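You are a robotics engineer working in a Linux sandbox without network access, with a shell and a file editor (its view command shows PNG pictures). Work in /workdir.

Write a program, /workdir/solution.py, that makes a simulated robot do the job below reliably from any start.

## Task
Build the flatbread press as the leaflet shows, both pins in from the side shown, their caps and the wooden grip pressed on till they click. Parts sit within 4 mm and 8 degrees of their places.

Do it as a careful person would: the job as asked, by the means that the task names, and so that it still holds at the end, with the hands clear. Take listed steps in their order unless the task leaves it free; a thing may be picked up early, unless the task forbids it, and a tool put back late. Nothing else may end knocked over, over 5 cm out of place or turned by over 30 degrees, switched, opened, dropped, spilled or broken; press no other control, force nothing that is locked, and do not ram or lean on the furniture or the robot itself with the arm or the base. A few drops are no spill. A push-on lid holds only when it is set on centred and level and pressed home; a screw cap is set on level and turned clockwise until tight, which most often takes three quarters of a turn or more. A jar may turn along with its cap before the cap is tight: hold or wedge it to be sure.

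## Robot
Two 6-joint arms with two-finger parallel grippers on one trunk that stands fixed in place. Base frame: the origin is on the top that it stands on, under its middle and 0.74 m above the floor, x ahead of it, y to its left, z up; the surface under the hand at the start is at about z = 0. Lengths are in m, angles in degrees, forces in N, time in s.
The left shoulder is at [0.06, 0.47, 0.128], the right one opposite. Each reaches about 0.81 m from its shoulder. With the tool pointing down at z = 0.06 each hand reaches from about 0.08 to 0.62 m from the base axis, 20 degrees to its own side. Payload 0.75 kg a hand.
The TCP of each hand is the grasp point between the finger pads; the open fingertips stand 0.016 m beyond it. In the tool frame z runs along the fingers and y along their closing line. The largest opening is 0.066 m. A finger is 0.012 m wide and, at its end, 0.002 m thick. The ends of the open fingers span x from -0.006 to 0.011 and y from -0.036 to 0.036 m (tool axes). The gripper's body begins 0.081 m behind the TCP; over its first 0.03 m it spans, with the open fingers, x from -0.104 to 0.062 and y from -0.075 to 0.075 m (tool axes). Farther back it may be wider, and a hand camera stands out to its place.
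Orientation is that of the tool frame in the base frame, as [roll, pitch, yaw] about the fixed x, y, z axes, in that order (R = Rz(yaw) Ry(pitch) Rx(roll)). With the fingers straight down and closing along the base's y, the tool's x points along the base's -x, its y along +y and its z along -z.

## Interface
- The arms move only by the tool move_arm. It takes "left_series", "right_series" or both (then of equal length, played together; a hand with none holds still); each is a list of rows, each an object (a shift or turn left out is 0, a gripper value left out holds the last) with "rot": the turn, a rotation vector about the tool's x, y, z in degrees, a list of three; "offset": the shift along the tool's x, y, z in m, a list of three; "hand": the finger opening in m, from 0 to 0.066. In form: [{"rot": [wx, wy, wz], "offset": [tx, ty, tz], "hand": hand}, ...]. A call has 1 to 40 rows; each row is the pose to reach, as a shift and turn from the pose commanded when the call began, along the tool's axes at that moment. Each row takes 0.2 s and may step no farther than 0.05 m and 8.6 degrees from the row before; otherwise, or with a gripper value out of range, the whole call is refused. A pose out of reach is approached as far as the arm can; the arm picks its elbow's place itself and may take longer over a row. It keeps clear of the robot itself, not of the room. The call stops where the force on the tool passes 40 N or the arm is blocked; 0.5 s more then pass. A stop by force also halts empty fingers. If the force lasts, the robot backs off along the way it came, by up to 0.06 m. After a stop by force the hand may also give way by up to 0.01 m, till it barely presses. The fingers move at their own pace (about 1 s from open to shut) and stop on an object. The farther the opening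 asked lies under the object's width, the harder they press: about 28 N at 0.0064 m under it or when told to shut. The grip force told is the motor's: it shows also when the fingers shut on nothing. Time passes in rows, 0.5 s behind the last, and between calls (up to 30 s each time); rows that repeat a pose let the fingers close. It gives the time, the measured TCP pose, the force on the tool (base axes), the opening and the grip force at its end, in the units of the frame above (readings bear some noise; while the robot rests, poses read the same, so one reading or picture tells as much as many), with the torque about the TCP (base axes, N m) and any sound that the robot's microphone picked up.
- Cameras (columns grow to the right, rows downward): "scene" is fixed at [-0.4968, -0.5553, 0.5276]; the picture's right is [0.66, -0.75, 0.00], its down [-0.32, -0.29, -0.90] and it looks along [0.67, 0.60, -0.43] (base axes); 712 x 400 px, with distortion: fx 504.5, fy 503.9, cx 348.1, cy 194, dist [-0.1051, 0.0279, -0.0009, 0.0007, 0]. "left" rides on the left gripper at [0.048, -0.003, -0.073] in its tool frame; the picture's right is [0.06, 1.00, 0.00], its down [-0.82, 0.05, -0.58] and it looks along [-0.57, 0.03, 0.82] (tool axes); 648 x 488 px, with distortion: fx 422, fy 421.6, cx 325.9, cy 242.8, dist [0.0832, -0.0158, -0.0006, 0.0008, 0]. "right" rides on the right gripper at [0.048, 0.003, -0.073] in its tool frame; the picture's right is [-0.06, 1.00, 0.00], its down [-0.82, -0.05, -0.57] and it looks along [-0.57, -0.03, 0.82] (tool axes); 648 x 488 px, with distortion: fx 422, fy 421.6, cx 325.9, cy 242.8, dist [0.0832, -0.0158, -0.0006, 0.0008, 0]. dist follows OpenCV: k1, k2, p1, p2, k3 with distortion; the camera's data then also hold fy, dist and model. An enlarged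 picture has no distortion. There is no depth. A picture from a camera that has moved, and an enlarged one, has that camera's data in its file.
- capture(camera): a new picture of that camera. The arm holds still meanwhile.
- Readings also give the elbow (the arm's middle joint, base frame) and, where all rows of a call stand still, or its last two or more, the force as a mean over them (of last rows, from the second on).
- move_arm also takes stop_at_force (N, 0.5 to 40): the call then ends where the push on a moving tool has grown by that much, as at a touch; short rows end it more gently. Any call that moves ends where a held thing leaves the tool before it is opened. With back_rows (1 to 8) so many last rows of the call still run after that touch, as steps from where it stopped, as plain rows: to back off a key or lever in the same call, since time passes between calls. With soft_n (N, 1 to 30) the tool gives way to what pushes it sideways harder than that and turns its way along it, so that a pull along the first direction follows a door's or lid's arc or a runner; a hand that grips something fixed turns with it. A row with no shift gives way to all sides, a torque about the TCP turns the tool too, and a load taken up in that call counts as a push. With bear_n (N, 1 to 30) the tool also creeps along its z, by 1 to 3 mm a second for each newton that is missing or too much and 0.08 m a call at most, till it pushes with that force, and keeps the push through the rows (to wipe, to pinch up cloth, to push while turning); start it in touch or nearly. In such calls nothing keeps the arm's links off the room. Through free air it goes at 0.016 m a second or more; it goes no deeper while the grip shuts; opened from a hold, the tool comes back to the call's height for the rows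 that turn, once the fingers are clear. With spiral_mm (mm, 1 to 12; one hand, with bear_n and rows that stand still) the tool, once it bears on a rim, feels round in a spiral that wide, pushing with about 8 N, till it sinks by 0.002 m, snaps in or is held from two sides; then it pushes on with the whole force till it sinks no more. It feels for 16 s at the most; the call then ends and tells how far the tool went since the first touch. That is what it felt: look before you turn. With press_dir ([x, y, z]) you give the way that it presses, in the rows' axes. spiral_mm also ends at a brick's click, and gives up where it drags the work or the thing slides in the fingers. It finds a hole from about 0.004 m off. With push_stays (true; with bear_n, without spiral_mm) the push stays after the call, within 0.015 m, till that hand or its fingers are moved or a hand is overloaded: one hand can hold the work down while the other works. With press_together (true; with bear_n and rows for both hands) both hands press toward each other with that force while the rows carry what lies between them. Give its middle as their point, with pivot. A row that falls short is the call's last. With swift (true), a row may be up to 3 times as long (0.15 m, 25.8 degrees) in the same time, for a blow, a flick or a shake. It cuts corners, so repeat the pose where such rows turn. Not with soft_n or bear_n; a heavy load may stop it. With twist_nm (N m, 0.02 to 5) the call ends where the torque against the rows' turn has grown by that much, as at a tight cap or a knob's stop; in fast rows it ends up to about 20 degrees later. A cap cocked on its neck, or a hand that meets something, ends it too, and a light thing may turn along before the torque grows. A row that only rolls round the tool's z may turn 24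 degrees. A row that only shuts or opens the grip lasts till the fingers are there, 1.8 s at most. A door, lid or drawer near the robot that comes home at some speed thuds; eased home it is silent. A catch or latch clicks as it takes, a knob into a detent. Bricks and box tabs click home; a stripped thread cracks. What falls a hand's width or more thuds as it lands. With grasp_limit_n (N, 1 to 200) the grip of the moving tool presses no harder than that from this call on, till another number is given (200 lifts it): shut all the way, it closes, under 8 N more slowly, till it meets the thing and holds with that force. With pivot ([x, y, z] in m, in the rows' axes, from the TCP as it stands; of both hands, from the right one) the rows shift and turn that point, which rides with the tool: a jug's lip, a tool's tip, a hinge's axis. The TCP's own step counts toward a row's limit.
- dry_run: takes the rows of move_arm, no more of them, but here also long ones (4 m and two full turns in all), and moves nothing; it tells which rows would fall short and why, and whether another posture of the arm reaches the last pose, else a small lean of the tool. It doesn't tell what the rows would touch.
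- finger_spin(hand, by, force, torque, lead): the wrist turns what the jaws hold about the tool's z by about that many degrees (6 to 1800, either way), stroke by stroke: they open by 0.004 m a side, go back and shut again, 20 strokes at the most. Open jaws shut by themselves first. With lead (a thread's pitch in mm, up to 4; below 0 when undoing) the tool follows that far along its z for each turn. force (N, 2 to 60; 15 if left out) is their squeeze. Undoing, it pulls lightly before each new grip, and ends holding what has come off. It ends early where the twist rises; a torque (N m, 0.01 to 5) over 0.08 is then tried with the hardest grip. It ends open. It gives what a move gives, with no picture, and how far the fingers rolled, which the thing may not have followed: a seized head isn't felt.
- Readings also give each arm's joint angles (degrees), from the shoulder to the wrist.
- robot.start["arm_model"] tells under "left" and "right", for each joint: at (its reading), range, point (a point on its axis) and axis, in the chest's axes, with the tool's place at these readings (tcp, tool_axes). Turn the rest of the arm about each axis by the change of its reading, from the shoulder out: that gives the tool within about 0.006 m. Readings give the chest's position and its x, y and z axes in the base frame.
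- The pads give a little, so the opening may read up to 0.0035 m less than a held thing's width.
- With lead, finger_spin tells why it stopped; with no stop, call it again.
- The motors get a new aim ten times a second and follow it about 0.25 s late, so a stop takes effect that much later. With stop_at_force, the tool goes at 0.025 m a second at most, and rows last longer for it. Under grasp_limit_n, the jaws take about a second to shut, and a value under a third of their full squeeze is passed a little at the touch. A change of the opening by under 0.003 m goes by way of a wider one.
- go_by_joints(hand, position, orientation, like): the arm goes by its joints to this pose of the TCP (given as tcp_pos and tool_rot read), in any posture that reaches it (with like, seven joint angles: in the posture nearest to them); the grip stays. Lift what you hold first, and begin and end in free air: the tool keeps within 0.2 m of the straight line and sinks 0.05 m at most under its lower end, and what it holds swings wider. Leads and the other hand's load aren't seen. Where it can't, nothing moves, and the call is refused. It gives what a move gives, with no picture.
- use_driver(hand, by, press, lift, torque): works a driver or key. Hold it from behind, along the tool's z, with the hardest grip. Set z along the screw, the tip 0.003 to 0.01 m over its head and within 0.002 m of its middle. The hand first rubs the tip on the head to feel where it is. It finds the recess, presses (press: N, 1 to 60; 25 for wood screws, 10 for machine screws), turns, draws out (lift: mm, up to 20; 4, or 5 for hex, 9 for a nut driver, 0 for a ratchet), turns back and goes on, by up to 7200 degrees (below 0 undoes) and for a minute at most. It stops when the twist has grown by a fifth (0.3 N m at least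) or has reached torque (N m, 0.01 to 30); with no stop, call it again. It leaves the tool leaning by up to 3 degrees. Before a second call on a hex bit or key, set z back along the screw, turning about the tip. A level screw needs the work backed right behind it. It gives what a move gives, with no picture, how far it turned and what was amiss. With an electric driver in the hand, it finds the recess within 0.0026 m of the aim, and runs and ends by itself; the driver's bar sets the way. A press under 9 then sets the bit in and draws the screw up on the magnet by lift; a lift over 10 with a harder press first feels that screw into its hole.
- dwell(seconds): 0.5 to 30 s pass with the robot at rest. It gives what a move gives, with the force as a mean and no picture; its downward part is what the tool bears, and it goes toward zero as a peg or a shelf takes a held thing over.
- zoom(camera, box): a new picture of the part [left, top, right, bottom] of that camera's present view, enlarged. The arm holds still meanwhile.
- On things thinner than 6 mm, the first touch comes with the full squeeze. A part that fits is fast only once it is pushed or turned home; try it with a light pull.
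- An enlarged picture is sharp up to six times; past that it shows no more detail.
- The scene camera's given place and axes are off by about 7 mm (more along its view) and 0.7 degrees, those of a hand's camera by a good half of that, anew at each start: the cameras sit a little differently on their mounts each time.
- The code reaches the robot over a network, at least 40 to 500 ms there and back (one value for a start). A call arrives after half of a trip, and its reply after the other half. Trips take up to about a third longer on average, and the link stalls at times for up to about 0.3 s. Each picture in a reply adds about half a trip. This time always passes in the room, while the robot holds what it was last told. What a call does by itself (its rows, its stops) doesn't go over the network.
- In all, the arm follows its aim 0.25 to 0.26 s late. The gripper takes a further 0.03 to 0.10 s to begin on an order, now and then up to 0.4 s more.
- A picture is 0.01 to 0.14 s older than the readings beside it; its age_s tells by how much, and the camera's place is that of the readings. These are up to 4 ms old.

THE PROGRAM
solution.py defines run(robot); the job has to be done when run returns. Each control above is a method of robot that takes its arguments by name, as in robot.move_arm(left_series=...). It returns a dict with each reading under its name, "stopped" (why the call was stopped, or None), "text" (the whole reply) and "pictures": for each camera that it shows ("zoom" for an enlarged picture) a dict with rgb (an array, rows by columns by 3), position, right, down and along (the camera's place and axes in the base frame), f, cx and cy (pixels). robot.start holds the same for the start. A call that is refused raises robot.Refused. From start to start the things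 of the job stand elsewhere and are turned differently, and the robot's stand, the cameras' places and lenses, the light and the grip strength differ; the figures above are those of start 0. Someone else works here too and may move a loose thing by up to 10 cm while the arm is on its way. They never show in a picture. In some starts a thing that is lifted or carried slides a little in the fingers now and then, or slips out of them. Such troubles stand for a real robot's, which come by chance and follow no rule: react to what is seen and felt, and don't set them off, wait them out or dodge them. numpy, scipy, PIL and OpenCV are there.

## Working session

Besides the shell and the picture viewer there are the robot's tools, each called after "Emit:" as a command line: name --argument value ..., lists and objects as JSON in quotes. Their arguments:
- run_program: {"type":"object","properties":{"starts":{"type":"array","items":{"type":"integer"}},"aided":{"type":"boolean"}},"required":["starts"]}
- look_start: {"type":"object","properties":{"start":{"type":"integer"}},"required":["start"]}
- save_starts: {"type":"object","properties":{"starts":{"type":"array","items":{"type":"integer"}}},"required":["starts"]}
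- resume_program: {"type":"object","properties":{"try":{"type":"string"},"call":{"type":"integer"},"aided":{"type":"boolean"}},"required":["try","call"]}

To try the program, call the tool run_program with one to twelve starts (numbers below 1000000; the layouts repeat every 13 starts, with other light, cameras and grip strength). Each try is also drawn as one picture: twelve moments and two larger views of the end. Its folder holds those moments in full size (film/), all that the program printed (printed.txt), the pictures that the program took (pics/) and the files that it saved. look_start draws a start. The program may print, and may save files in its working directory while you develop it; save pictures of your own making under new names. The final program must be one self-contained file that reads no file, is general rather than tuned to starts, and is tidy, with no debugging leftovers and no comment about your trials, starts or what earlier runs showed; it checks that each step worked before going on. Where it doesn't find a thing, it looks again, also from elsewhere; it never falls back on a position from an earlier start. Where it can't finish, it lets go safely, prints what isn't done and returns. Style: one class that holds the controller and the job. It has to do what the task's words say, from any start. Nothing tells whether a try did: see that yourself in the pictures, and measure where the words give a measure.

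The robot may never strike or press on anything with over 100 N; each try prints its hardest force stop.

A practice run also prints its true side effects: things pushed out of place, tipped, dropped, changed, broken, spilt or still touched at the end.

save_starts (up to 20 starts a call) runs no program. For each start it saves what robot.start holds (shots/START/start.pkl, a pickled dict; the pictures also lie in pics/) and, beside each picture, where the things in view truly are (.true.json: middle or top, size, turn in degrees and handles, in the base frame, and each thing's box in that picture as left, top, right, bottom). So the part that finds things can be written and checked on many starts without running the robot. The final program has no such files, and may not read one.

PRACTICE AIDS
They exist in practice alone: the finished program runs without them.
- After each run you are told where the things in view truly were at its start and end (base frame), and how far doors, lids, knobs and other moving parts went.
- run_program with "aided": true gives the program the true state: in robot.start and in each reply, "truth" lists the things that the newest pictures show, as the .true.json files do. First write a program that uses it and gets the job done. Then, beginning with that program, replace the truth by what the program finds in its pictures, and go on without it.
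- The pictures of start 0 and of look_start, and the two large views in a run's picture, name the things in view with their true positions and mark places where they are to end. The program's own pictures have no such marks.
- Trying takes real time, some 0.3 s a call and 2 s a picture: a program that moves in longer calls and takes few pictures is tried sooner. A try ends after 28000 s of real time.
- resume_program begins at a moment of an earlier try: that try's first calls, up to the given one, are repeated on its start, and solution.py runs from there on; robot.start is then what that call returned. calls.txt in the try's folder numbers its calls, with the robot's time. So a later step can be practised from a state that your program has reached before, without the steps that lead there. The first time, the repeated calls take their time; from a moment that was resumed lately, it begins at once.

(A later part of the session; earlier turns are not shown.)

```bash
cd /workdir; cat src/f_look.py
```

```text
    def camera(self, view):
        return self.tool(view.arm, view.joints) @ view.mount

    def figure(self, name):
        """The shape that is looked for: the base with all that is mounted on it, and the rest with its pins."""
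        return press_shape(tuple(self.mounted)) if name == "base" and self.mounted else FULL_REST if name == "rest" else kind(name).form

    def hunt(self, view, name, place, turns, radius, loose=spread(1, 0.25), least=0.3, about=None):
        """Seeks a thing near a place in a view, turned about a point of it by any of the angles and shifted by up to a radius in mm.

        Gives the share of its outline that is in sight and that matches, and its pose as seen from the hand and in the room.
        """
        part, form, tool, best = kind(name), self.figure(name), self.tool(view.arm, view.joints), None
        about = np.array(part.middle) * MM if about is None else about
        scale = view.focal[0] * MM / max(apply(inv(tool @ view.mount) @ place, about)[2], 0.05)
        grain = max(1 / scale, np.clip(part.size / 80, 0.7, 2.5))
        maps, fingers = edge_maps(view, grain * scale), finger_shape(round(view.width))
        view.bodies, screens = [(name, form, None), (view.rig, fingers, 1.5 * MM)], [(fingers, inv(view.mount), 1.5 * MM)]
        ties = [(view.rig, None, tool, loose)]
        tipped = (1, 1, 5, 1, 12, 1) if "pin" in name and name in self.strayed else 1
        for reach in (radius, 4 * grain):
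            camera, centre, scored = tool @ view.mount, apply(place, about), []
            for angle in turns:
                guess = pose(centre) @ turn("z", angle) @ pose(-centre) @ place
                edge = outline(form, view, inv(camera) @ guess, screens, 100)
                if edge.share > least:
                    slide, score = best_slide(maps, grain * scale, [edge], reach * scale)
                    moved = onto_level(view, camera, project(view, apply(inv(camera), centre)) + slide, centre[2])[0][0]
                    scored.append((score * edge.share ** 0.3, pose(moved - centre) @ guess))
            starts = []
            for angle in (0, 160, 9, 9):
                starts += [guess for _, guess in sorted(scored, key=lambda entry: -entry[0])
                           if all(apart(guess, other)[1] > angle for other in starts)][:1]
            for guess in starts:
                fit = fit_poses({view.rig: camera @ inv(view.mount), name: guess}, [view],
                                ties + [(name, None, guess, lying(guess) * tipped)], np.array([4, 2.5, 1.5, 0.8]) * grain)
                seen = inv(fit.poses[view.rig]) @ fit.poses[name]
                share = outline(form, view, inv(view.mount) @ seen, screens).share
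                find = Bag(match=match(fit, view, name), share=share, worth=match(fit, view, name) * share ** 0.2,
                           seen=seen, place=self.tool(view.arm, view.joints) @ seen, eye=self.camera(view)[:3, 3])
                if best is None or find.worth > best.worth:
                    best, tool, place = find, fit.poses[view.rig], fit.poses[name]
            if best is None or best.match < 0.35:
                break
        return best

    def seek(self, view, name, place, radius, loose=spread(1, 0.25)):
        """A good find of a thing near a place, however it is turned and, if it has strayed, however it lies; or None."""
        part = kind(name)
        starts = [on_table(*place[:2, 3], yaw_of(place)) @ rest for rest in part.rests] if name in self.strayed else [place]
        finds = [self.hunt(view, name, start, range(0, 360, 4 if part.size > 80 else 10), radius, loose) for start in starts]
        return max((find for find in finds if find and find.match > part.match and find.share > 0.55),
                   key=lambda find: find.worth, default=None)

    def spot(self, view, name, loose=spread(1, 0.25)):
        """All the finds of a kind of thing in a view, wherever they are, the best first."""
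        part = kind(name)
        spots = patches(view, self.camera(view), part)
        if name == "base" and self.mounted:
            spots += patches(view, self.camera(view), kind("plate"))
        finds = [self.seek(view, name, on_table(x, y, 0) @ shift(-part.middle[0]) @ part.rests[0], 6 + part.size / 6, loose)
                 for x, y, _ in spots]
        return sorted(filter(None, finds), key=lambda find: -find.worth)

    def gauge_camera(self, arm, views):
        """Finds how the camera sits on the hand, from the fingers' outlines at several openings."""
        for view in views:
            view.bodies = [("fingers", fingertip_shape(view.width), None)]
        ties = [(arm.hand, None, EYE, spread(0.01, 0.01)), ("fingers", None, EYE, spread(5, 0.25))]
        best, fingers = 0.88, None
        for depth, aside, ahead in product((0, -6, 6), (0, -4, 4), (0, -3, 3)):
            fit = fit_poses({arm.hand: EYE, "fingers": shift(ahead - 0.7 * depth, aside, depth)}, views, ties, (8, 5, 3, 2, 1))
            if match(fit, views[0], "fingers") > best:
                best, fingers = match(fit, views[0], "fingers"), fit.poses["fingers"]
            if best > 0.95:
                break
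        if fingers is not None:
            arm.mount = inv(fingers) @ arm.mount
        return fingers is not None

    def gauge_joints(self, sights):
        """Finds the errors of the joints' readings from sights (view, base as seen from the hand); gives the worst miss."""
        def misses(x):
            for arm, mine in zip(self.arms, x[:24].reshape(2, 12)):
                arm.offsets, arm.fix = mine[:6], from_twist(mine[6:])
            self.places["base"] = base = on_table(x[24], x[25], x[26] / DEG)
            errors = [to_twist(inv(base) @ self.tool(view.arm, view.joints) @ seen) / spread(0.8, 0.3) for view, seen in sights]
            return np.r_[np.ravel(errors), x[:24] / np.tile(np.r_[np.ones(6) * 3 * DEG, spread(1.5, 0.6)], 2)]

        base = self.places["base"]
        x = least_squares(misses, np.r_[np.zeros(24), base[:2, 3], yaw_of(base) * DEG], loss="soft_l1", f_scale=2, x_scale=0.01).x
        return np.abs(misses(x)[:-24]).reshape(-1, 6).max(1)

    def look_for_base(self, arm, round_):
        """Gauges the hand's camera over the middle of the table, and finds the base from there."""
        side = np.sign(arm.chain.points[0, 1])
        gauged = False
        for x, y, heading in ((0.19, 0.04, -90), (0.2, -0.06, -60), (0.17, 0.14, -120), (0.26, 0.04, -30), (0.1, 0.1, -150)):
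            if self.face(arm, (x, y * side, 0), 0.36, ((heading + 25 * round_) * side, -10)):
                views = [self.shoot(arm)]
                if not gauged:
                    self.set_fingers(arm, 24, rest=3)
                    gauged = self.gauge_camera(arm, views + [self.shoot(arm)])
                    views[0].mount = arm.mount
                finds = self.spot(views[0], "base", spread(10, 4)) if gauged else []
                if finds and finds[0].match > 0.78:
                    self.places["base"] = finds[0].place
                    return views[0], finds[0].seen
        raise RuntimeError("the base is not found")

    def calibrate(self):
        """Looks at the base from many postures of both arms, to learn where the hands truly are."""
        for round_ in range(3):
            sights = []
            for arm in self.arms:
                side = np.sign(arm.chain.points[0, 1])
                sights.append(self.look_for_base(arm, round_))
                for heading, tilt, distance in ((-15, -10, 0.28), (-50, 5, 0.26), (-90, -25, 0.26), (-125, 20, 0.27),
                                                (-165, -10, 0.28), (-75, 20, 0.3), (-140, -10, 0.3), (-35, -10, 0.3)):
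                    if sum(view.arm is arm for view, _ in sights) < 6 and self.face(
                            arm, apply(self.places["base"], (0, 0, 0.03)), distance, (heading * side, tilt)):
                        view = self.shoot(arm)
                        self.views.append(view)
                        for find in self.spot(view, "base", spread(8, 3))[:1]:
                            if find.match > 0.78:
                                sights.append((view, find.seen))
                                self.places["base"] = find.place
                self.park(arm)
            misses = self.gauge_joints(sights)
            good = [sight for sight, miss in zip(sights, misses) if miss < 3.5]
            if all(sum(view.arm is arm for view, _ in good) >= 5 for arm in self.arms):
                self.gauge_joints(good)
                return
        raise RuntimeError("the views of the base don't agree")

    def note(self, name, finds):
        """Takes the first of the finds that no known thing accounts for or stands before as a thing's place."""
        apart_from = self.mounted if name == "base" else ["rest"] if "pin" in name else []
        things = [(self.stand, EYE)] + [(kind(other).form, T) for other, T in self.places.items() if other not in apart_from]
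        alike = [T for other, T in self.places.items() if kind(other) is kind(name)]
        for find in finds:
            top = apply(shift(z=4) @ find.place, np.array([kind(name).middle]) * MM)
            if (self.inland(top)[0] > 0 and all(norm(T[:2, 3] - find.place[:2, 3]) > 17 * MM for T in alike)
                    and not any(hidden(form, apply(inv(T), find.eye), apply(inv(T), top))[0] for form, T in things)):
                self.places[name] = find.place
                return

    def inland(self, points):
        """How many mm points lie within the table's edge."""
        return -(points[..., :2] @ self.table[:, :2].T + self.table[:, 2]).max(-1) / MM

    def stations(self, arm):
        """Points of the table on an arm's side that a search looks at, each with a heading."""
        side = np.sign(arm.chain.points[0, 1])
        return [((x, y * side, 0), heading * side) for x, y, heading in (
            (0.27, 0.19, -20), (0.22, 0.34, -75), (0.04, 0.27, -100), (0.12, 0.16, -90),
            (0.16, 0.27, 20), (0.02, 0.14, -150), (0.33, 0.3, -120), (0.2, 0.02, -90), (0.08, 0.3, -30))]

    def survey(self):
        """Maps the table and the leaflet's stand, and notes the things that it sees on the way."""
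        fresh = []
        for arm in self.arms:
            for target, heading in self.stations(arm)[:4]:
                if self.face(arm, target, 0.33, (heading, -10)):
                    fresh.append(self.shoot(arm))
            self.park(arm)
        bare = np.max([bare_table(view, self.camera(view)) for view in self.views + fresh], 0).astype(np.float32)
        self.table = ConvexHull(TABLE_GRID[cv2.morphologyEx(bare, cv2.MORPH_OPEN, np.ones((5, 5))) > 0.5][:, :2]).equations
        self.places["leaflet"], self.views = leaflet_place(bare), []
        for names in (["rest"], ["plate"], ["lever"], ["low cap", "high cap"], ["grip"]):
            finds = sorted((find for view in fresh for find in self.spot(view, names[0])), key=lambda find: -find.match * find.share)
            for name in names:
                self.note(name, finds)

    def search(self, name):
        """Looks from place after place for a thing whose place isn't known, first round where it was last."""
        spots = [(arm, *station) for arm in self.arms for station in self.stations(arm)[::-1]]
        if name in self.strayed:
            near = self.strayed[name]
            arm = min(self.arms, key=lambda arm: norm(arm.chain.points[0] - near))
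            spots.sort(key=lambda spot: (spot[0] is not arm, norm(near - spot[1])))
            spots = [(arm, near, heading * np.sign(arm.chain.points[0, 1])) for heading in (-60, -130, 20)] + spots
        for arm, target, heading in spots:
            if name not in self.places and not arm.load and self.face(arm, target, 0.3, (heading + 11 * self.mishaps, -10)):
                self.note(name, self.spot(self.shoot(arm), name))
        if name not in self.places:
            raise RuntimeError(f"the {name} is not found")

    def find_parts(self):
        """Makes sure that each part has a known place; of the pins, the one that is easier to get at is used first."""
        self.search("rest")
        if self.floor:
            foot = self.worker("low pin").chain.points[0]
            grooves = sorted((self.places["rest"] @ groove for groove in GROOVES), key=lambda T: norm(T[:3, 3] - foot))
            self.places["high pin"], self.places["low pin"] = grooves
        for name in PARTS:
            self.search(name)
        self.floor = 0.0

    def inspect(self, arm, name):
        """Takes a close, whole look at a part, and finds it anew if it has gone."""
        part = kind(name)
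        lens = make_view(self.robot.start["pictures"][arm.hand], arm.hand, arm.mount)
        for attempt in range(6):
            place = self.places[name]
            centre = apply(place, np.array(part.middle) * MM)

            def whole(joints):
                camera = inv(self.tool(arm, joints) @ arm.mount)
                screens = [(finger_shape(OPEN), inv(arm.mount), 4 * MM), (self.stand, camera, 0)]
                return outline(part.form, lens, camera @ place, screens, 80).share > (0.97 if attempt < 3 else 0.8)

            across = 90 if part.size > 100 else 0
            heading = min((yaw_of(place) + across + flip + 25 * (attempt % 3) * (-1) ** attempt for flip in (0, 180)),
                          key=lambda h: abs(wrap(h + 70 * np.sign(arm.chain.points[0, 1]))))
            if not self.face(arm, centre, 0.16 + part.size * 0.45 * MM, (heading, 5), whole):
                continue
            view = self.shoot(arm, centre, part.size + 55)
            find = self.seek(view, name, place, 14 + part.size / 8)
            if find is None:
                self.strayed[name] = centre * (1, 1, 0)
                del self.places[name]
                self.search(name)
                continue
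            self.places[name] = find.place
            if name == "base":
                self.places.update({other: find.place @ SEATS[other] for other in self.mounted})
            if name.split()[-1] in ("cap", "grip"):
                bored = shows_bore(view, find.seen, np.max(part.form.skin[:, 0]) / MM)
                if bored is None:
                    continue
                if (bored > 4) != ((inv(find.seen) @ view.mount)[0, 3] > 0):
                    self.places[name] = find.place @ turn("z", 180)
            if find.share > 0.78:
                return
        raise RuntimeError(f"the {name} can't be made out")
```

```bash
cd /workdir; cat src/g_hold.py src/h_site.py
```

```text
    def watch(self, arm, focus, span, helper=None, subjects=()):
        """Fits the press and what the hands hold to close pictures of a point; all places then hold for this arm as it reads.

        Mounted parts named as subjects are sought each on its own. Gives each part's counts of matched and of all edge points.
        """
        eyes = [arm] + ([helper] if helper else [])
        views = [self.shoot(eye, apply(inv(eye.bias), focus), span) for eye in eyes]
        base, press = self.places["base"], ["base"] + self.mounted
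        poses = {name: self.places[name] for name in press}
        ties = [("base", None, on_table(*base[:2, 3], yaw_of(base)), spread((10, 10, 0.5), (0.3, 0.3, 4)))]
        ties += [(name, *MATES[name], handling(name).play) for name in self.mounted]
        bodies, groups = [(name, kind(name).form, None) for name in press], [press] + [[name] for name in subjects]
        for hand in self.arms:
            poses[hand.hand] = hand.bias @ self.tool(hand)
            ties.append((hand.hand, None, self.tool(hand), spread(3, 0.5)))
            bodies.append((hand.hand, finger_shape(round(hand.width)), 1.5 * MM))
            if hand.load and hand in eyes:
                poses[hand.load] = poses[hand.hand] @ hand.hold
                ties.append((hand.load, hand.hand, hand.hold, spread((2, 0.7, 2), (1, 4, 1.5))))
                bodies.append((hand.load, kind(hand.load).form, None))
                groups.append([hand.load])
        for view in views:
            view.bodies = bodies
        fit = self.fit_scene(poses, views, ties, groups)
        frame = self.tool(arm) @ inv(fit.poses[arm.hand])
        for name in press:
            self.places[name] = frame @ fit.poses[name]
        for hand in eyes:
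            hand.bias = frame @ fit.poses[hand.hand] @ inv(self.tool(hand))
            if hand.load:
                hand.hold = inv(fit.poses[hand.hand]) @ fit.poses[hand.load]
        return {name: sum(fit.counts[view.rig, name] for view in views) for name in press}

    def fit_scene(self, poses, views, ties, groups):
        """Fits all poses; where a group of bodies matches a view badly, it slides and shakes that group and tries again."""
        def matches(fit):
            counts = np.array([sum(fit.counts[view.rig, name] for name in names) for view, names in pairs])
            return (counts[:, 0] + 5) / (counts[:, 1] + 6)

        pairs, best = list(product(views, groups)), fit_poses(poses, views, ties, (4, 2.5, 1.3, 0.7))
        for attempt in range(12):
            if matches(best).min() > 0.83 - 0.022 * attempt:
                break
            view, names = pairs[matches(best).argmin()]
            start = dict(best.poses if attempt % 2 else poses)
            pivot = start[names[0]] @ (EYE if names[0] == "base" else shift(*handling(names[0]).pads))
            shake = spread((3, 3, 2), (0, 0, 2.5)) if names[0] == "base" else spread((3, 0, 3), (0, 7, 0))
            moved = pivot @ from_twist(self.random.normal(0, shake) * (attempt > 1)) @ inv(pivot)
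            moved = pose(best_shift(view, {**start, **{name: moved @ start[name] for name in names}}, names, 14)) @ moved
            if names[0] == "base":
                carried = [view.rig] + [name for name, parent, _, _ in ties if parent == view.rig]
                start.update({name: inv(moved) @ start[name] for name in carried})
            else:
                start[names[0]] = moved @ start[names[0]]
            best = max(best, fit_poses(start, views, ties, (4, 2.5, 2, 1.3, 0.7)), key=lambda fit: matches(fit).sum())
        for (_, names), share in zip(pairs, matches(best)):
            if share < 0.57 and names[0] not in self.mounted:
                raise RuntimeError(f"the {names[0]} isn't seen where it should be")
        return best

    # ------------------------------------------------------------ holding

    def access(self, arm, name, grasps, place):
        """How freely the empty hand gets at a part with each grasp: in mm of room, or half degrees of the joints."""
        hands = np.concatenate([place @ grasps, place @ grasps @ BACK])
        joints, free = self.solve(arm, hands)
        skip = (name, "base", *self.mounted) if name in ("base", *self.mounted) else (name,)
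        room = self.clearance(Bag(**{**vars(arm), "load": None}), joints, kind(name).width + SPARE, 6, skip, [])
        off_foot = norm(apply(hands, [(0, 0, -0.1)])[:, 0] - arm.chain.points[0] + (0, 0, 0.03), axis=1) / MM - 158
        return np.min([2 * free, room, np.maximum(off_foot, 5)], 0).reshape(2, -1).min(0)

    def best_grasp(self, arm, name, grasps, costs, limits):
        """Of grasps with their costs and the margins that they leave later on, the best that the arm can do and its spin; or None."""
        spins = handling(name).spins
        options = np.array([turn("x", spin) @ chosen for chosen in grasps for spin in spins])
        margins = np.minimum(self.access(arm, name, options, self.places[name]), np.repeat(limits, len(spins)))
        for k in np.argsort(np.add.outer(costs, np.minimum(np.abs(spins), 25) / 5).ravel() - np.minimum(margins, 22)):
            hand = self.places[name] @ options[k]
            nearer_foot = pose(unit((arm.chain.points[0] - hand[:3, 3]) * (1, 1, 0)) * 4 * MM) @ hand
            if margins[k] > 4 and self.allowed(arm, self.solve(arm, [hand @ BACK, nearer_foot])[0]):
                return options[k], turn("x", spins[k % len(spins)])
        return None

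    def take(self, arm, name, chosen):
        """Closes the fingers on a part that stands or lies still; tells whether it was there and is held."""
        part, pads = kind(name), apply(chosen, PAD[:3, 3])
        self.reach(arm, self.places[name] @ chosen @ BACK, OPEN)
        self.settle(arm, self.places[name] @ chosen @ BACK, 3)
        view = self.shoot(arm, apply(self.places[name], pads), min(part.size + 30, 130))
        find = self.hunt(view, name, self.places[name], (-6, -3, 0, 3, 6), 9, least=0.1, about=pads)
        if not find or find.match < part.match:
            return False
        self.places[name], hand, arm.opening = find.place, find.place @ chosen, part.width + SPARE
        self.settle(arm, hand @ shift(z=-26), 1.5)
        if self.glide(arm, hand @ shift(z=-3), 6, rest=2):
            self.settle(arm, hand, 0.8, tries=4)
        if apart(self.tool(arm), hand)[0] < 5:
            hold = inv(self.tool(arm)) @ find.place
            self.set_fingers(arm, 0)
            if abs(arm.width - part.width + 1) < 3.5:
                arm.load, arm.hold = name, shift(y=-apply(hold, pads)[1] / MM) @ hold
                return True
            self.set_fingers(arm, part.width + SPARE)
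        self.glide(arm, self.tool(arm) @ BACK)
        return False

    def relax(self, *arms):
        """Brings the aims back to where the joints are, so that the hands neither push nor creep."""
        self.send([(arm, arm.joints[None]) for arm in arms], 6, rest=1)

    def release(self, arm):
        """Opens the fingers, and draws the hand back."""
        self.places[arm.load] = self.tool(arm) @ arm.hold
        self.set_fingers(arm, arm.width + SPARE + 1)
        arm.load = None
        self.glide(arm, self.tool(arm) @ BACK)

    def free_spots(self, name, near):
        """Places on the bare table where a part would lie well apart from all else, the nearest first."""
        spots = np.array([on_table(x, y, yaw) for x in np.arange(0.06, 0.36, 0.03) for y in np.arange(-0.33, 0.34, 0.03)
                          for yaw in range(0, 360, 30)]) @ kind(name).rests[0]
        skins = apply(spots, kind(name).form.skin)
        spots = spots[np.minimum(self.distances(0.012)(skins), self.inland(skins)).min(1) > 30]
        distance, angle = apart(near, spots)
        return list(spots[np.argsort(distance + angle / 3)])

    def put_down(self, arm):
        """Lays the load down where it was picked up, or else on a free spot from which it is easily taken."""
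        name, home = arm.load, [self.homes[arm.load]] if arm.load in self.homes else []
        self.rise(arm, 25, 10)
        for spot in home + self.free_spots(name, self.tool(arm) @ arm.hold):
            goal, easy = spot @ inv(arm.hold), home and spot is home[0]
            if self.access(arm, name, inv(arm.hold)[None], spot)[0] > (2 if easy else 10) and (
                    easy or self.access(arm, name, grasps_of(name), spot).max() > 18):
                self.reach(arm, shift(z=45) @ goal)
                for height in (12, 4, 1):
                    self.settle(arm, shift(z=height) @ goal, 1.2, arm.hold[:3, 3], 5)
                self.check_load(arm)
                self.release(arm)
                self.strayed[name] = apply(spot, np.array(kind(name).middle) * MM) * (1, 1, 0)
                return
        raise RuntimeError(f"there is no room to lay the {name} down")

    def lean(self, arm, joints, push, point=PAD[:3, 3]):
        """How far the aim must lead the soft joints for a point of the hand to push with a force (N, base axes)."""
        force = self.tool(arm, joints)[:3, :3].T @ push
        return jacobian(arm.chain, joints).T @ np.r_[force, np.cross(point, force)] / STIFFNESS

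    def haul(self, arm, end, turned, driven):
        """Turns or drives the base, which the hand holds by a fork."""
        start = self.tool(arm) @ arm.hold
        start = on_table(*start[:2, 3], yaw_of(start))
        poses = np.array([start @ stroke(end, turned * s, driven * s) @ inv(arm.hold) for s in np.linspace(0, 1, 13)])
        path = self.trace(arm, poses[1:])
        if len(path):
            pushes = unit(np.diff(apply(poses, PAD[None, :3, 3])[:, 0], axis=0)) * (4 if turned else 14)
            self.send([(arm, path + [self.lean(arm, joints, push) for joints, push in zip(path, pushes)])], 6, rest=2)
            self.relax(arm)

    # ------------------------------------------------------------ where the press is built

    def worker(self, name):
        """The arm that mounts a part: the caps and the plate are left to the arm on the far side from the pins."""
        pins = self.arms[int(self.places["rest"][1, 3] < 0)]
        return self.other(pins) if name == "plate" or "cap" in name else pins

    def margins(self, arm, name, bases, hands, opening, held=None):
        """For each place of the base and each pose of the hand at it, how freely the arm gets there when it is a part's turn."""
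        joints, free = self.solve(arm, (bases[:, None] @ hands).reshape(-1, 4, 4))
        ghost = Bag(**{**vars(arm), "load": None if held is None else name, "hold": held})
        for batch in np.array_split(np.flatnonzero(free > 0), (free > 0).sum() // 200 + 1):
            if len(batch):
                room = self.clearance(ghost, joints[batch], opening, 8, PARTS[:PARTS.index(name) + 1], [])
                free[batch] = np.minimum(2 * free[batch], room)
        return free.reshape(len(bases), -1)

    def ways(self, name, bases, grasps):
        """The margins with which a part can be mounted, for each place of the base, each grasp and each roll."""
        arm, how, result = self.worker(name), handling(name), []
        seats = np.array([SEATS[name] @ turn("x", roll) for roll in how.rolls])
        if "cap" in name:
            braces = np.array([SEATS[MATES[name][0]] @ brace for _, brace in BRACES])
            backed = self.margins(self.other(arm), name, bases, braces, NARROW)
        for chosen in grasps:
            ends = [self.margins(arm, name, bases, seats @ hand, kind(name).width, inv(chosen))
                    for hand in (chosen, short_of(name, how.mouth + 24) @ chosen, chosen @ BACK)]
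            if "cap" in name:
                between_hands = np.array([gap(GRIPPER, hand, apply(braces, GRIPPER.skin).reshape(-1, 3)).reshape(len(braces), -1).min(1)
                                          for hand in seats @ chosen]) / MM
                ends.append(np.minimum(backed[:, None], 1.5 * between_hands).max(2))
            result.append(np.min(ends, 0))
        return np.stack(result, 1)

    def rate(self, bases, least=0):
        """The margins with which all that is left can be mounted at places of the base; those under the least are rough."""
        rating = np.full(len(bases), 26.0)
        for name in ("high pin", "low pin", "grip", "lever", "plate", "high cap", "low cap"):
            alive = rating > least
            if alive.any() and name not in self.mounted:
                grasps = grasps_of(name)[{"pin": slice(2, 3), "cap": slice(1, 2)}.get(name.split()[-1], slice(4))]
                rating[alive] = np.minimum(rating[alive], self.ways(name, bases[alive], grasps).max((1, 2)))
        return rating

    def distances(self, height, skip=()):
        """A function that tells how many mm points lie from the nearest thing that reaches a height."""
        grid = np.mgrid[-60:120, -90:90].transpose(1, 2, 0).reshape(-1, 2) * 5 * MM
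        things = [(self.stand, EYE)] + [(kind(name).form, T) for name, T in self.places.items() if name not in skip]
        free = np.min([gap(form, T, np.c_[grid, np.full(len(grid), height)]) for form, T in things], 0) > 3 * MM
        table = 5 * cv2.distanceTransform(free.reshape(180, 180).astype(np.uint8), cv2.DIST_L2, cv2.DIST_MASK_PRECISE)
        return lambda points: sample(table, (points[..., 1::-1] - grid[0, ::-1]) / (5 * MM))

    def elbow_room(self, distances, bases, overhang=-60):
        """Free mm round the base at each of its places, which must also keep it on the table."""
        points = apply(bases, np.array([(0, 0, 0), (FORK, 0, 0), (-FORK, 0, 0)]) * MM)
        return np.minimum(distances(points) - (80, 24, 24), self.inland(points) - (60, overhang, overhang)).min(1)

    def sites(self, low):
        """The nearest places of the base that suit the job even if they are missed a little, and their margin."""
        bases = np.array([on_table(x, y, yaw) for x in np.arange(0.14, 0.31, 0.02) for y in np.arange(-0.12, 0.13, 0.02)
                          for yaw in range(0, 360, 10)])
        bases = bases[np.argsort(np.sum(apart(self.places["base"], bases), 0))]
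        room = self.elbow_room(low, bases, 5)
        misses = np.array([shift(x, y) @ turn("z", yaw) for x, y, yaw in ((6, 6, 4), (6, -6, -4), (-6, 6, -4), (-6, -6, 4))])
        for least in (22, 15, 8):
            roomy, found = bases[room > least + 4], []
            for batch in np.array_split(roomy, len(roomy) // 80 + 1):
                good = batch[self.rate(batch, least) > least][:8]
                shaken = self.rate((good[:, None] @ misses).reshape(-1, 4, 4), least - 4)
                found += list(good[shaken.reshape(-1, 4).min(1) > least - 4])
                if len(found) > 7:
                    break
            if len(found) > 1:
                return np.array(found), least
        raise RuntimeError("there is no room to build the press")

    def strokes_to(self, sites, low, tall, barred):
        """A cheap row of strokes (fork, degrees, mm) that drags the base to one of the sites, not begun by a barred fork."""
        start, forks = self.places["base"], (-1,) if "low pin" in self.mounted else (1, -1)
        moves = [(end, *move) for end in forks for move in ((10, 0), (-10, 0), (0, 14), (0, -14))]
        steps, ends = np.array([stroke(*move) for move in moves]), np.array([move[0] for move in moves])
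        held = np.array([[apply(T, (end * FORK * MM, 0, 0)) for end, T in zip(ends, poses)] for poses in (steps, [EYE] * len(steps))])
        need, yaws = min(14, self.elbow_room(low, start[None])[0] - 2), np.array([yaw_of(site) for site in sites])
        queue, seen = [(0, 0, 0, start, [])], set()
        while queue:
            _, _, cost, base, done = heappop(queue)
            key = (*(base[:2, 3] / (8 * MM)).round(), round(yaw_of(base) / 10), done and done[-1][0] or 0)
            if key in seen:
                continue
            seen.add(key)
            turns, distance = np.abs(wrap(yaws - yaw_of(base))), norm(sites[:, :2, 3] - base[:2, 3], axis=1) / MM
            if done and ((turns < 6) & (distance < 8)).any():
                return done
            room, handy = self.elbow_room(low, base @ steps), tall(apply(base, held)).min(0)
            for k in np.flatnonzero((room > need) & (handy > 72)):
                if done or ends[k] not in barred:
                    change = 0 if done and done[-1] == moves[k] else 1 if done and done[-1][0] == ends[k] else 5
                    total = cost + 1 + change + max(0, 28 - room[k]) / 8 + max(0, 95 - handy[k]) / 15
                    heappush(queue, (total + 1.5 * np.maximum(turns / 10, distance / 14).min(), len(seen) * 8 + k, total,
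                                     base @ steps[k], done + [moves[k]]))
        raise RuntimeError("the base can't be brought to a place where the press can be built")

    def drag(self, strokes):
        """Takes the base by a fork, and does as many of the first strokes as one grasp allows; tells whether it did any."""
        end, best = strokes[0][0], (0,)
        strokes = list(takewhile(lambda move: move[0] == end, strokes))[:8]
        course = np.array(list(accumulate([stroke(*move) for move in strokes], np.matmul, initial=self.places["base"])))
        for arm, heading, tilt in product(self.arms, (0, 180), (0, 15, -15)):
            chosen = grasp((end * FORK, 0, 32 if end > 0 else 48), heading, tilt)
            joints, free = self.solve(arm, course @ chosen)
            room = np.minimum(2 * free, self.clearance(arm, joints, 50, 8, ("base", *self.mounted)))
            count = len(list(takewhile(bool, (room > 10) & (np.abs(np.diff(joints, axis=0, prepend=joints[:1])).max(1) < 1)))) - 1
            if count > 0 and self.access(arm, "base", chosen[None], course[0])[0] > 8:
                best = max(best, (count + min(room[:count + 1].min(), 30) / 15 - abs(tilt) / 20, count, arm, chosen), key=lambda option: option[0])
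        if not best[0]:
            return False
        _, count, arm, chosen = best
        if self.take(arm, "base", chosen):
            for move, same in groupby(strokes[:count]):
                self.haul(arm, end, *np.multiply(move[1:], len(list(same))))
            self.release(arm)
        self.inspect(arm, "base")
        self.park(arm)
        return True

    def set_base(self):
        """Drags the base till it stands where both arms can do all the steps that are left; with parts on it, only if it must."""
        low, tall = (self.distances(height, ("base", *self.mounted)) for height in (0.012, 0.11))
        sites, margin, barred = None, 22, []
        for attempt in range(14):
            base = self.places["base"][None]
            rating = min(self.rate(base)[0], self.elbow_room(low, base, 0)[0])
            if "lever" in self.mounted or rating > (5 if self.mounted else margin * (0.85 - attempt / 30)):
                return
            if sites is None:
                sites, margin = self.sites(low)
            else:
                strokes = self.strokes_to(sites, low, tall, barred)
                barred = [] if self.drag(strokes) else barred + [strokes[0][0]]
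        raise RuntimeError("the base doesn't come to its place")
```

```bash
cd /workdir; cat src/i_steps.py
```

```text
    # ------------------------------------------------------------ mounting

    def seat(self, name, short=0):
        """Where a part belongs on its mate as that was last seen, or so many mm short of that."""
        return self.places[MATES[name][0]] @ MATES[name][1] @ short_of(name, short)

    def miss(self, name, place):
        """How far the nose of a part at this place is off its seat: in mm along the part's axes, and along its way in."""
        nose = np.array(handling(name).nose) * MM
        error = (apply(inv(self.seat(name)) @ place, nose) - nose) / MM
        return error, -error @ handling(name).axis

    def pick(self, arm, name):
        """Lifts a part with a grasp that also suits its seat; one that lies awkwardly is first laid down elsewhere."""
        suited = grasps_of(name)
        seated = self.ways(name, self.places["base"][None], suited)[0].max(1)
        if seated.max() <= 4:
            raise RuntimeError(f"the press stands where the {name} can't be mounted")
        others = np.array([grasp(handling(name).pads, heading, tilt) for tilt in (0, 20, -20, 45, -45) for heading in (0, 180)])
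        for _ in range(6):
            self.inspect(arm, name)
            direct = self.best_grasp(arm, name, suited, 2 * np.arange(len(suited)), seated)
            choice = direct or self.best_grasp(arm, name, others, np.arange(len(others)), np.full(len(others), 22))
            if choice is None:
                raise RuntimeError(f"the {name} lies where it can't be taken")
            chosen, spin = choice
            if self.take(arm, name, chosen):
                arm.hold, place = arm.hold @ spin, self.places.pop(name) @ spin
                self.strayed.pop(name, None)
                if name in self.mounted:
                    self.mounted.remove(name)
                    self.askew = False
                elif direct:
                    self.homes.setdefault(name, place)
                self.rise(arm, 45, 10)
                self.check_load(arm)
                if direct:
                    return
                self.put_down(arm)
        raise RuntimeError(f"the {name} can't be picked up")

    def attend(self, helper, arm, roll):
        """Sets the idle hand's camera where it will see the other hand's load go in; gives that hand, or None."""
        name, how = arm.load, handling(arm.load)
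        places = np.array([self.seat(name, short) @ roll for short in (0, how.mouth, how.mouth + 24)])
        postures = self.solve(arm, places @ inv(arm.hold))[0]
        limbs = [limb for joints in postures for limb in self.limbs(arm, joints, arm.width)]
        focus = apply(places[1], np.array(how.nose) * MM)

        def sees(joints):
            eye = (self.tool(helper, joints) @ helper.mount)[:3, 3]
            screens = [(self.stand, EYE)] + [limb for limb in limbs if limb[0] is not kind(name).form]
            return (self.clearance(helper, joints, OPEN, partner=limbs)[0] > 22
                    and not any(hidden(form, apply(inv(T), eye), apply(inv(T), [focus]), 2 * MM)[0] for form, T in screens))

        headings = yaw_of(places[0]) + how.heading + np.array((90, 120, 140, -90, -120, -140))
        if any(self.face(helper, focus, distance, (headings, 12), sees) for distance in (0.17, 0.25)):
            self.watch(helper, focus, 150)
            return helper
        return None

    def look(self, arm, helper, span=85):
        """Looks where the load meets its mate, and tells how far it is off its seat."""
        name, how = arm.load, handling(arm.load)
        self.check_load(arm)
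        self.watch(arm, apply(self.seat(name, min(how.mouth, 35)), np.array(how.nose) * MM), span, helper,
                   [mate for mate in self.mounted if mate == MATES[name][0]])
        return self.miss(name, self.tool(arm) @ arm.hold)

    def nudge(self, arm, short, point):
        """One fine step that brings a point of the load (mm) to where it is when the load is so far short of its seat."""
        point = np.array(point) * MM
        self.inch(arm, apply(arm.hold, point), apply(self.seat(arm.load, short), point))
        return self.miss(arm.load, self.tool(arm) @ arm.hold)

    def centre(self, arm, helper, short, sight):
        """Corrects till the pictures show the nose within sight of its line, about so far short of its seat."""
        looked, (error, _) = True, self.look(arm, helper)
        for attempt in range(16):
            if (np.abs(error) * (1 - np.abs(handling(arm.load).axis)) < np.multiply(sight, 1 + attempt / 30)).all():
                if looked:
                    return True
                looked, (error, _) = True, self.look(arm, helper)
            else:
                looked, (error, _) = False, self.nudge(arm, short + 0.5 - attempt / 12, handling(arm.load).nose)
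        return False

    def line_up(self, arm, helper, roll):
        """Turns the load true, well before its mate, and then brings its nose up to the mouth."""
        name, how = arm.load, handling(arm.load)
        for attempt in range(5):
            self.settle(arm, self.seat(name, how.mouth + 14) @ roll @ inv(arm.hold), 2, apply(arm.hold, np.array(how.nose) * MM))
            self.look(arm, helper, 125)
            distance, angle = apart(self.seat(name, how.mouth + 14) @ roll @ shift(*how.nose), self.tool(arm) @ arm.hold @ shift(*how.nose))
            if distance < 4 and angle < 1.2 + 0.3 * attempt:
                break
        for short in (10, 7, 5, 3.5):
            self.nudge(arm, how.mouth + short, how.nose)
        return self.centre(arm, helper, how.mouth + 2.8, how.sight)

    def slide_in(self, arm, helper):
        """Leads the lined-up load in by small steps; tells whether it got far enough."""
        how, stalls = handling(arm.load), 0
        seen = self.miss(arm.load, self.tool(arm) @ arm.hold)[1]
        self.nudge(arm, how.mouth - 2, how.nose)
        for _ in range(24):
            short = self.look(arm, helper)[1]
            stalls, seen = stalls + 1 if short > min(seen - 1.5, how.mouth - 0.7) else 0, short
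            if short < (how.enough if stalls else how.stop + 1) or self.snapped:
                return True
            if stalls > 2:
                break
            for _ in range(1 if stalls else 2):
                aim = max(short - 3.7, how.stop)
                short = self.nudge(arm, aim, how.nose if short > how.mouth - 1 else how.tail)[1]
                if short > aim + 1.2 or short < how.stop + 1:
                    break
        return False

    def back_out(self, arm):
        """Draws the load back along its way in, till it is clear of its mate."""
        how = handling(arm.load)
        for short in np.arange(self.miss(arm.load, self.tool(arm) @ arm.hold)[1] + 4, how.mouth + 12, 5):
            self.nudge(arm, short, how.tail)

    def brace(self, arm, pin):
        """Sets the fingertips behind a pin's head, and pushes it in if it is far out; gives the point of the hand that bears on it."""
        def hand(k, short):
            return inv(arm.bias) @ self.seat(pin, short) @ BRACES[k][1]

        short = self.miss(pin, self.places[pin])[1]
        joints, free = self.solve(arm, np.array([hand(k, back) for back in (0, short + 25) for k in range(len(BRACES))]))
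        room = np.minimum(2 * free, self.clearance(arm, joints, NARROW, 12, (pin,))).reshape(2, -1).min(0)
        k = np.argmax(np.minimum(room, 22) - 0.3 * np.arange(len(BRACES)))
        if room[k] < 5:
            raise RuntimeError(f"the {pin} can't be backed")
        tip = BRACES[k][0]
        self.travel(arm, joints[len(BRACES) + k], NARROW)
        self.settle(arm, hand(k, short + 14), 2, tip)
        if self.other(arm).load:
            self.look(self.other(arm), arm, 110)
        else:
            self.watch(arm, self.places[pin][:3, 3], 110, None, [pin])
        short = self.miss(pin, self.places[pin])[1]
        for back in np.arange(1, short + 11, 3)[::-1]:
            self.inch(arm, tip, apply(hand(k, back + 1), tip))
        return tip

    def push_in(self, pin):
        """Pushes a pin in that stands too far out for its cap."""
        arm = self.worker(pin)
        self.brace(arm, pin)
        self.glide(arm, pose(self.seat(pin)[:3, 0] * -0.02) @ self.tool(arm))
        self.watch(arm, self.places[pin][:3, 3], 110, None, [pin])
        self.park(arm)

    def press(self, arm, forces, backer=None, tip=None):
        """Pushes the load home, against the other hand if one is given, harder step by step till it is heard to snap on."""
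        way = self.seat(arm.load)[:3, 0]
        pushers = [(arm, arm.hold[:3, 3], way)] + ([(backer, tip, -way)] if backer else [])
        lines = [apply(self.tool(hand), point) for hand, point, _ in pushers]
        for rise in np.diff(forces, prepend=0):
            aims = []
            for (hand, point, push), line_ in zip(pushers, lines):
                drift = apply(self.tool(hand), point) - line_
                righted = solve_joints(hand.chain, pose(way * (way @ drift) - drift) @ forward(hand.chain, hand.aim)[0], hand.aim)[0]
                aims.append((hand, (righted + self.lean(hand, hand.joints, rise * push, point))[None]))
            if self.snapped or not self.send(aims, 2, rest=1):
                break
        self.relax(*[hand for hand, _, _ in pushers])
        if backer:
            self.glide(backer, pose(way * 0.02) @ self.tool(backer))
        if not self.snapped:
            raise RuntimeError(f"the {arm.load} doesn't snap on")

    def swing(self):
        """How many mm the lever's free end lies beside the middle of the low fork."""
        return apply(inv(self.places["base"]) @ self.places["lever"], (2 * FORK * MM, 0, 0))[1] / MM

    def straighten(self, arm, helper):
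        """Swings the lever to the middle of the press, by the grip that the hand holds."""
        for _ in range(8):
            self.look(arm, helper)
            if abs(self.swing()) < 0.6:
                break
            point = arm.hold[:3, 3]
            self.inch(arm, point, apply(self.tool(arm), point) - self.places["base"][:3, 1] * 1.2 * self.swing() * MM)
        self.relax(arm)

    def insert(self, arm, helper, roll):
        """Lines the load up and leads it in, backing out for a new try where it sticks."""
        name = arm.load
        self.reach(arm, self.seat(name, handling(name).mouth + 24) @ roll @ inv(arm.hold))
        for attempt in range(4):
            if self.line_up(arm, helper, roll) and self.slide_in(arm, helper):
                return
            between_cheeks = "pin" in name and 33 < self.miss(name, self.tool(arm) @ arm.hold)[1] < 46
            self.back_out(arm)
            if between_cheeks and attempt:
                self.askew = True
                break
        raise RuntimeError(f"the {name} doesn't go in")

    def mount(self, name):
        """Brings one part to its seat, leaves it there, and checks it."""
        arm, how, mate = self.worker(name), handling(name), MATES[name][0]
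        idle, laid, self.snapped = self.other(arm), name in ("plate", "lever"), False
        arm.bias = idle.bias = EYE
        if "cap" in name and self.miss(mate, self.places[mate])[1] > 5:
            self.push_in(mate)
        self.pick(arm, name)
        margins = self.ways(name, self.places["base"][None], [inv(arm.hold)])[0, 0]
        roll = turn("x", how.rolls[np.argmax(np.minimum(margins, 24) - np.abs(how.rolls) / 8)])
        helper = self.attend(idle, arm, roll)
        self.insert(arm, helper, roll)
        if laid:
            self.centre(arm, helper, how.stop, (0.8, 1.2, 9))
            self.nudge(arm, 0, how.nose)
            self.centre(arm, helper, 0, (0.55, 1.5, 9))
        elif "cap" in name:
            self.relax(arm)
            self.press(arm, (3, 6, 8, 10, 12, 14, 16, 18), idle, self.brace(idle, mate))
        elif name == "grip":
            self.press(arm, (1, 2, 3, 4, 5, 6, 8, 10, 12))
            self.straighten(arm, helper)
        self.check_load(arm)
        self.release(arm)
        self.mounted.append(name)
        self.judge(self.watch(arm, apply(self.seat(name), np.array(how.tail) * MM), 110, helper, [name]))
        self.askew = bool(laid and (np.abs(self.miss(name, self.places[name])[0]) > np.array((1, 3, 2)) + 0.15 * self.mishaps).any())
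        self.park(arm)
        self.park(idle)
        if self.askew:
            raise RuntimeError(f"the {name}'s hole isn't in line with the fork's")

    # ------------------------------------------------------------ checking and setting right

    def judge(self, counts):
        """Strikes the last part off the mounted ones if pictures show that it is gone; it holds all the earlier ones in."""
        name = self.mounted[-1]
        hits, total = counts[name]
        if total > 15 and hits < 0.3 * total:
            self.strayed[name], self.askew = self.places.pop(self.mounted.pop())[:3, 3] * (1, 1, 0), False
            raise RuntimeError(f"the {name} isn't in its seat")

    def review(self):
        """Looks at the press anew from end to end."""
        arm = self.worker("plate")
        self.inspect(arm, "base")
        arm.bias = self.other(arm).bias = EYE
        for end, names in ((-FORK, ("high cap", "high pin", "lever")), (FORK + 15, ("grip", "low cap", "low pin", "lever", "plate"))):
            names, focus = [name for name in names if name in self.mounted], apply(self.places["base"], (end * MM, 0, 0.05))
            if names and self.face(arm, focus, 0.2, (yaw_of(self.places["base"]) + np.array((0, 180)), -25)):
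                counts = self.watch(arm, focus, 150, None, names)
                if self.mounted[-1] in names:
                    self.judge(counts)
        self.park(arm)

    def finish(self):
        """Checks the whole press, and swings its lever back to the middle if it has shifted."""
        arm, grasps = self.worker("grip"), grasps_of("grip")
        for _ in range(3):
            self.review()
            if abs(self.swing()) < 2:
                return
            if self.take(arm, "grip", grasps[self.access(arm, "grip", grasps, self.places["grip"]).argmax()]):
                self.mounted.remove("grip")
                self.snapped = True
                self.straighten(arm, None)
                self.release(arm)
                self.mounted.append("grip")
            self.park(arm)

    def let_go(self):
        """Frees both hands without harm to the parts, and parks them."""
        for arm in sorted(self.arms, key=lambda arm: bool(arm.load)):
            self.check_load(arm)
            name = arm.load
            if name == "base" or name and self.snapped:
                self.release(arm)
                self.mounted += [name] * (name != "base")
            elif name:
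                if norm(self.miss(name, self.tool(arm) @ arm.hold)[0]) < handling(name).mouth + 8:
                    self.back_out(arm)
                self.put_down(arm)
            elif self.clearance(arm, arm.joints)[0] < 15:
                self.glide(arm, self.tool(arm) @ BACK)
            self.park(arm)

    def work(self):
        """Does all that is left of the job."""
        if self.table is None:
            self.calibrate()
            self.survey()
        self.find_parts()
        if self.mishaps:
            self.review()
        self.set_base()
        for name in PARTS[len(self.mounted) + 1 - self.askew:]:
            self.mount(name)
        self.finish()

    def tries(self, *steps):
        """Takes some steps, and tells whether they went without a mishap."""
        try:
            for step in steps:
                step()
        except (RuntimeError, np.linalg.LinAlgError, self.robot.Refused) as trouble:
            print(f"Trouble: {trouble}.")
            self.mishaps += 1
            return False
        return True

    def build(self):
        """Does the whole job; after a mishap it frees the hands, looks at everything anew and goes on from there."""
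        if self.tries(self.work) or any(self.tries(self.let_go, self.work) for _ in range(10)):
            print("The press is built.")
        else:
            any(self.tries(self.let_go) for _ in range(3))
            print("Not done:", ", ".join(PARTS[len(self.mounted) + 1:]) or "the last check")
```

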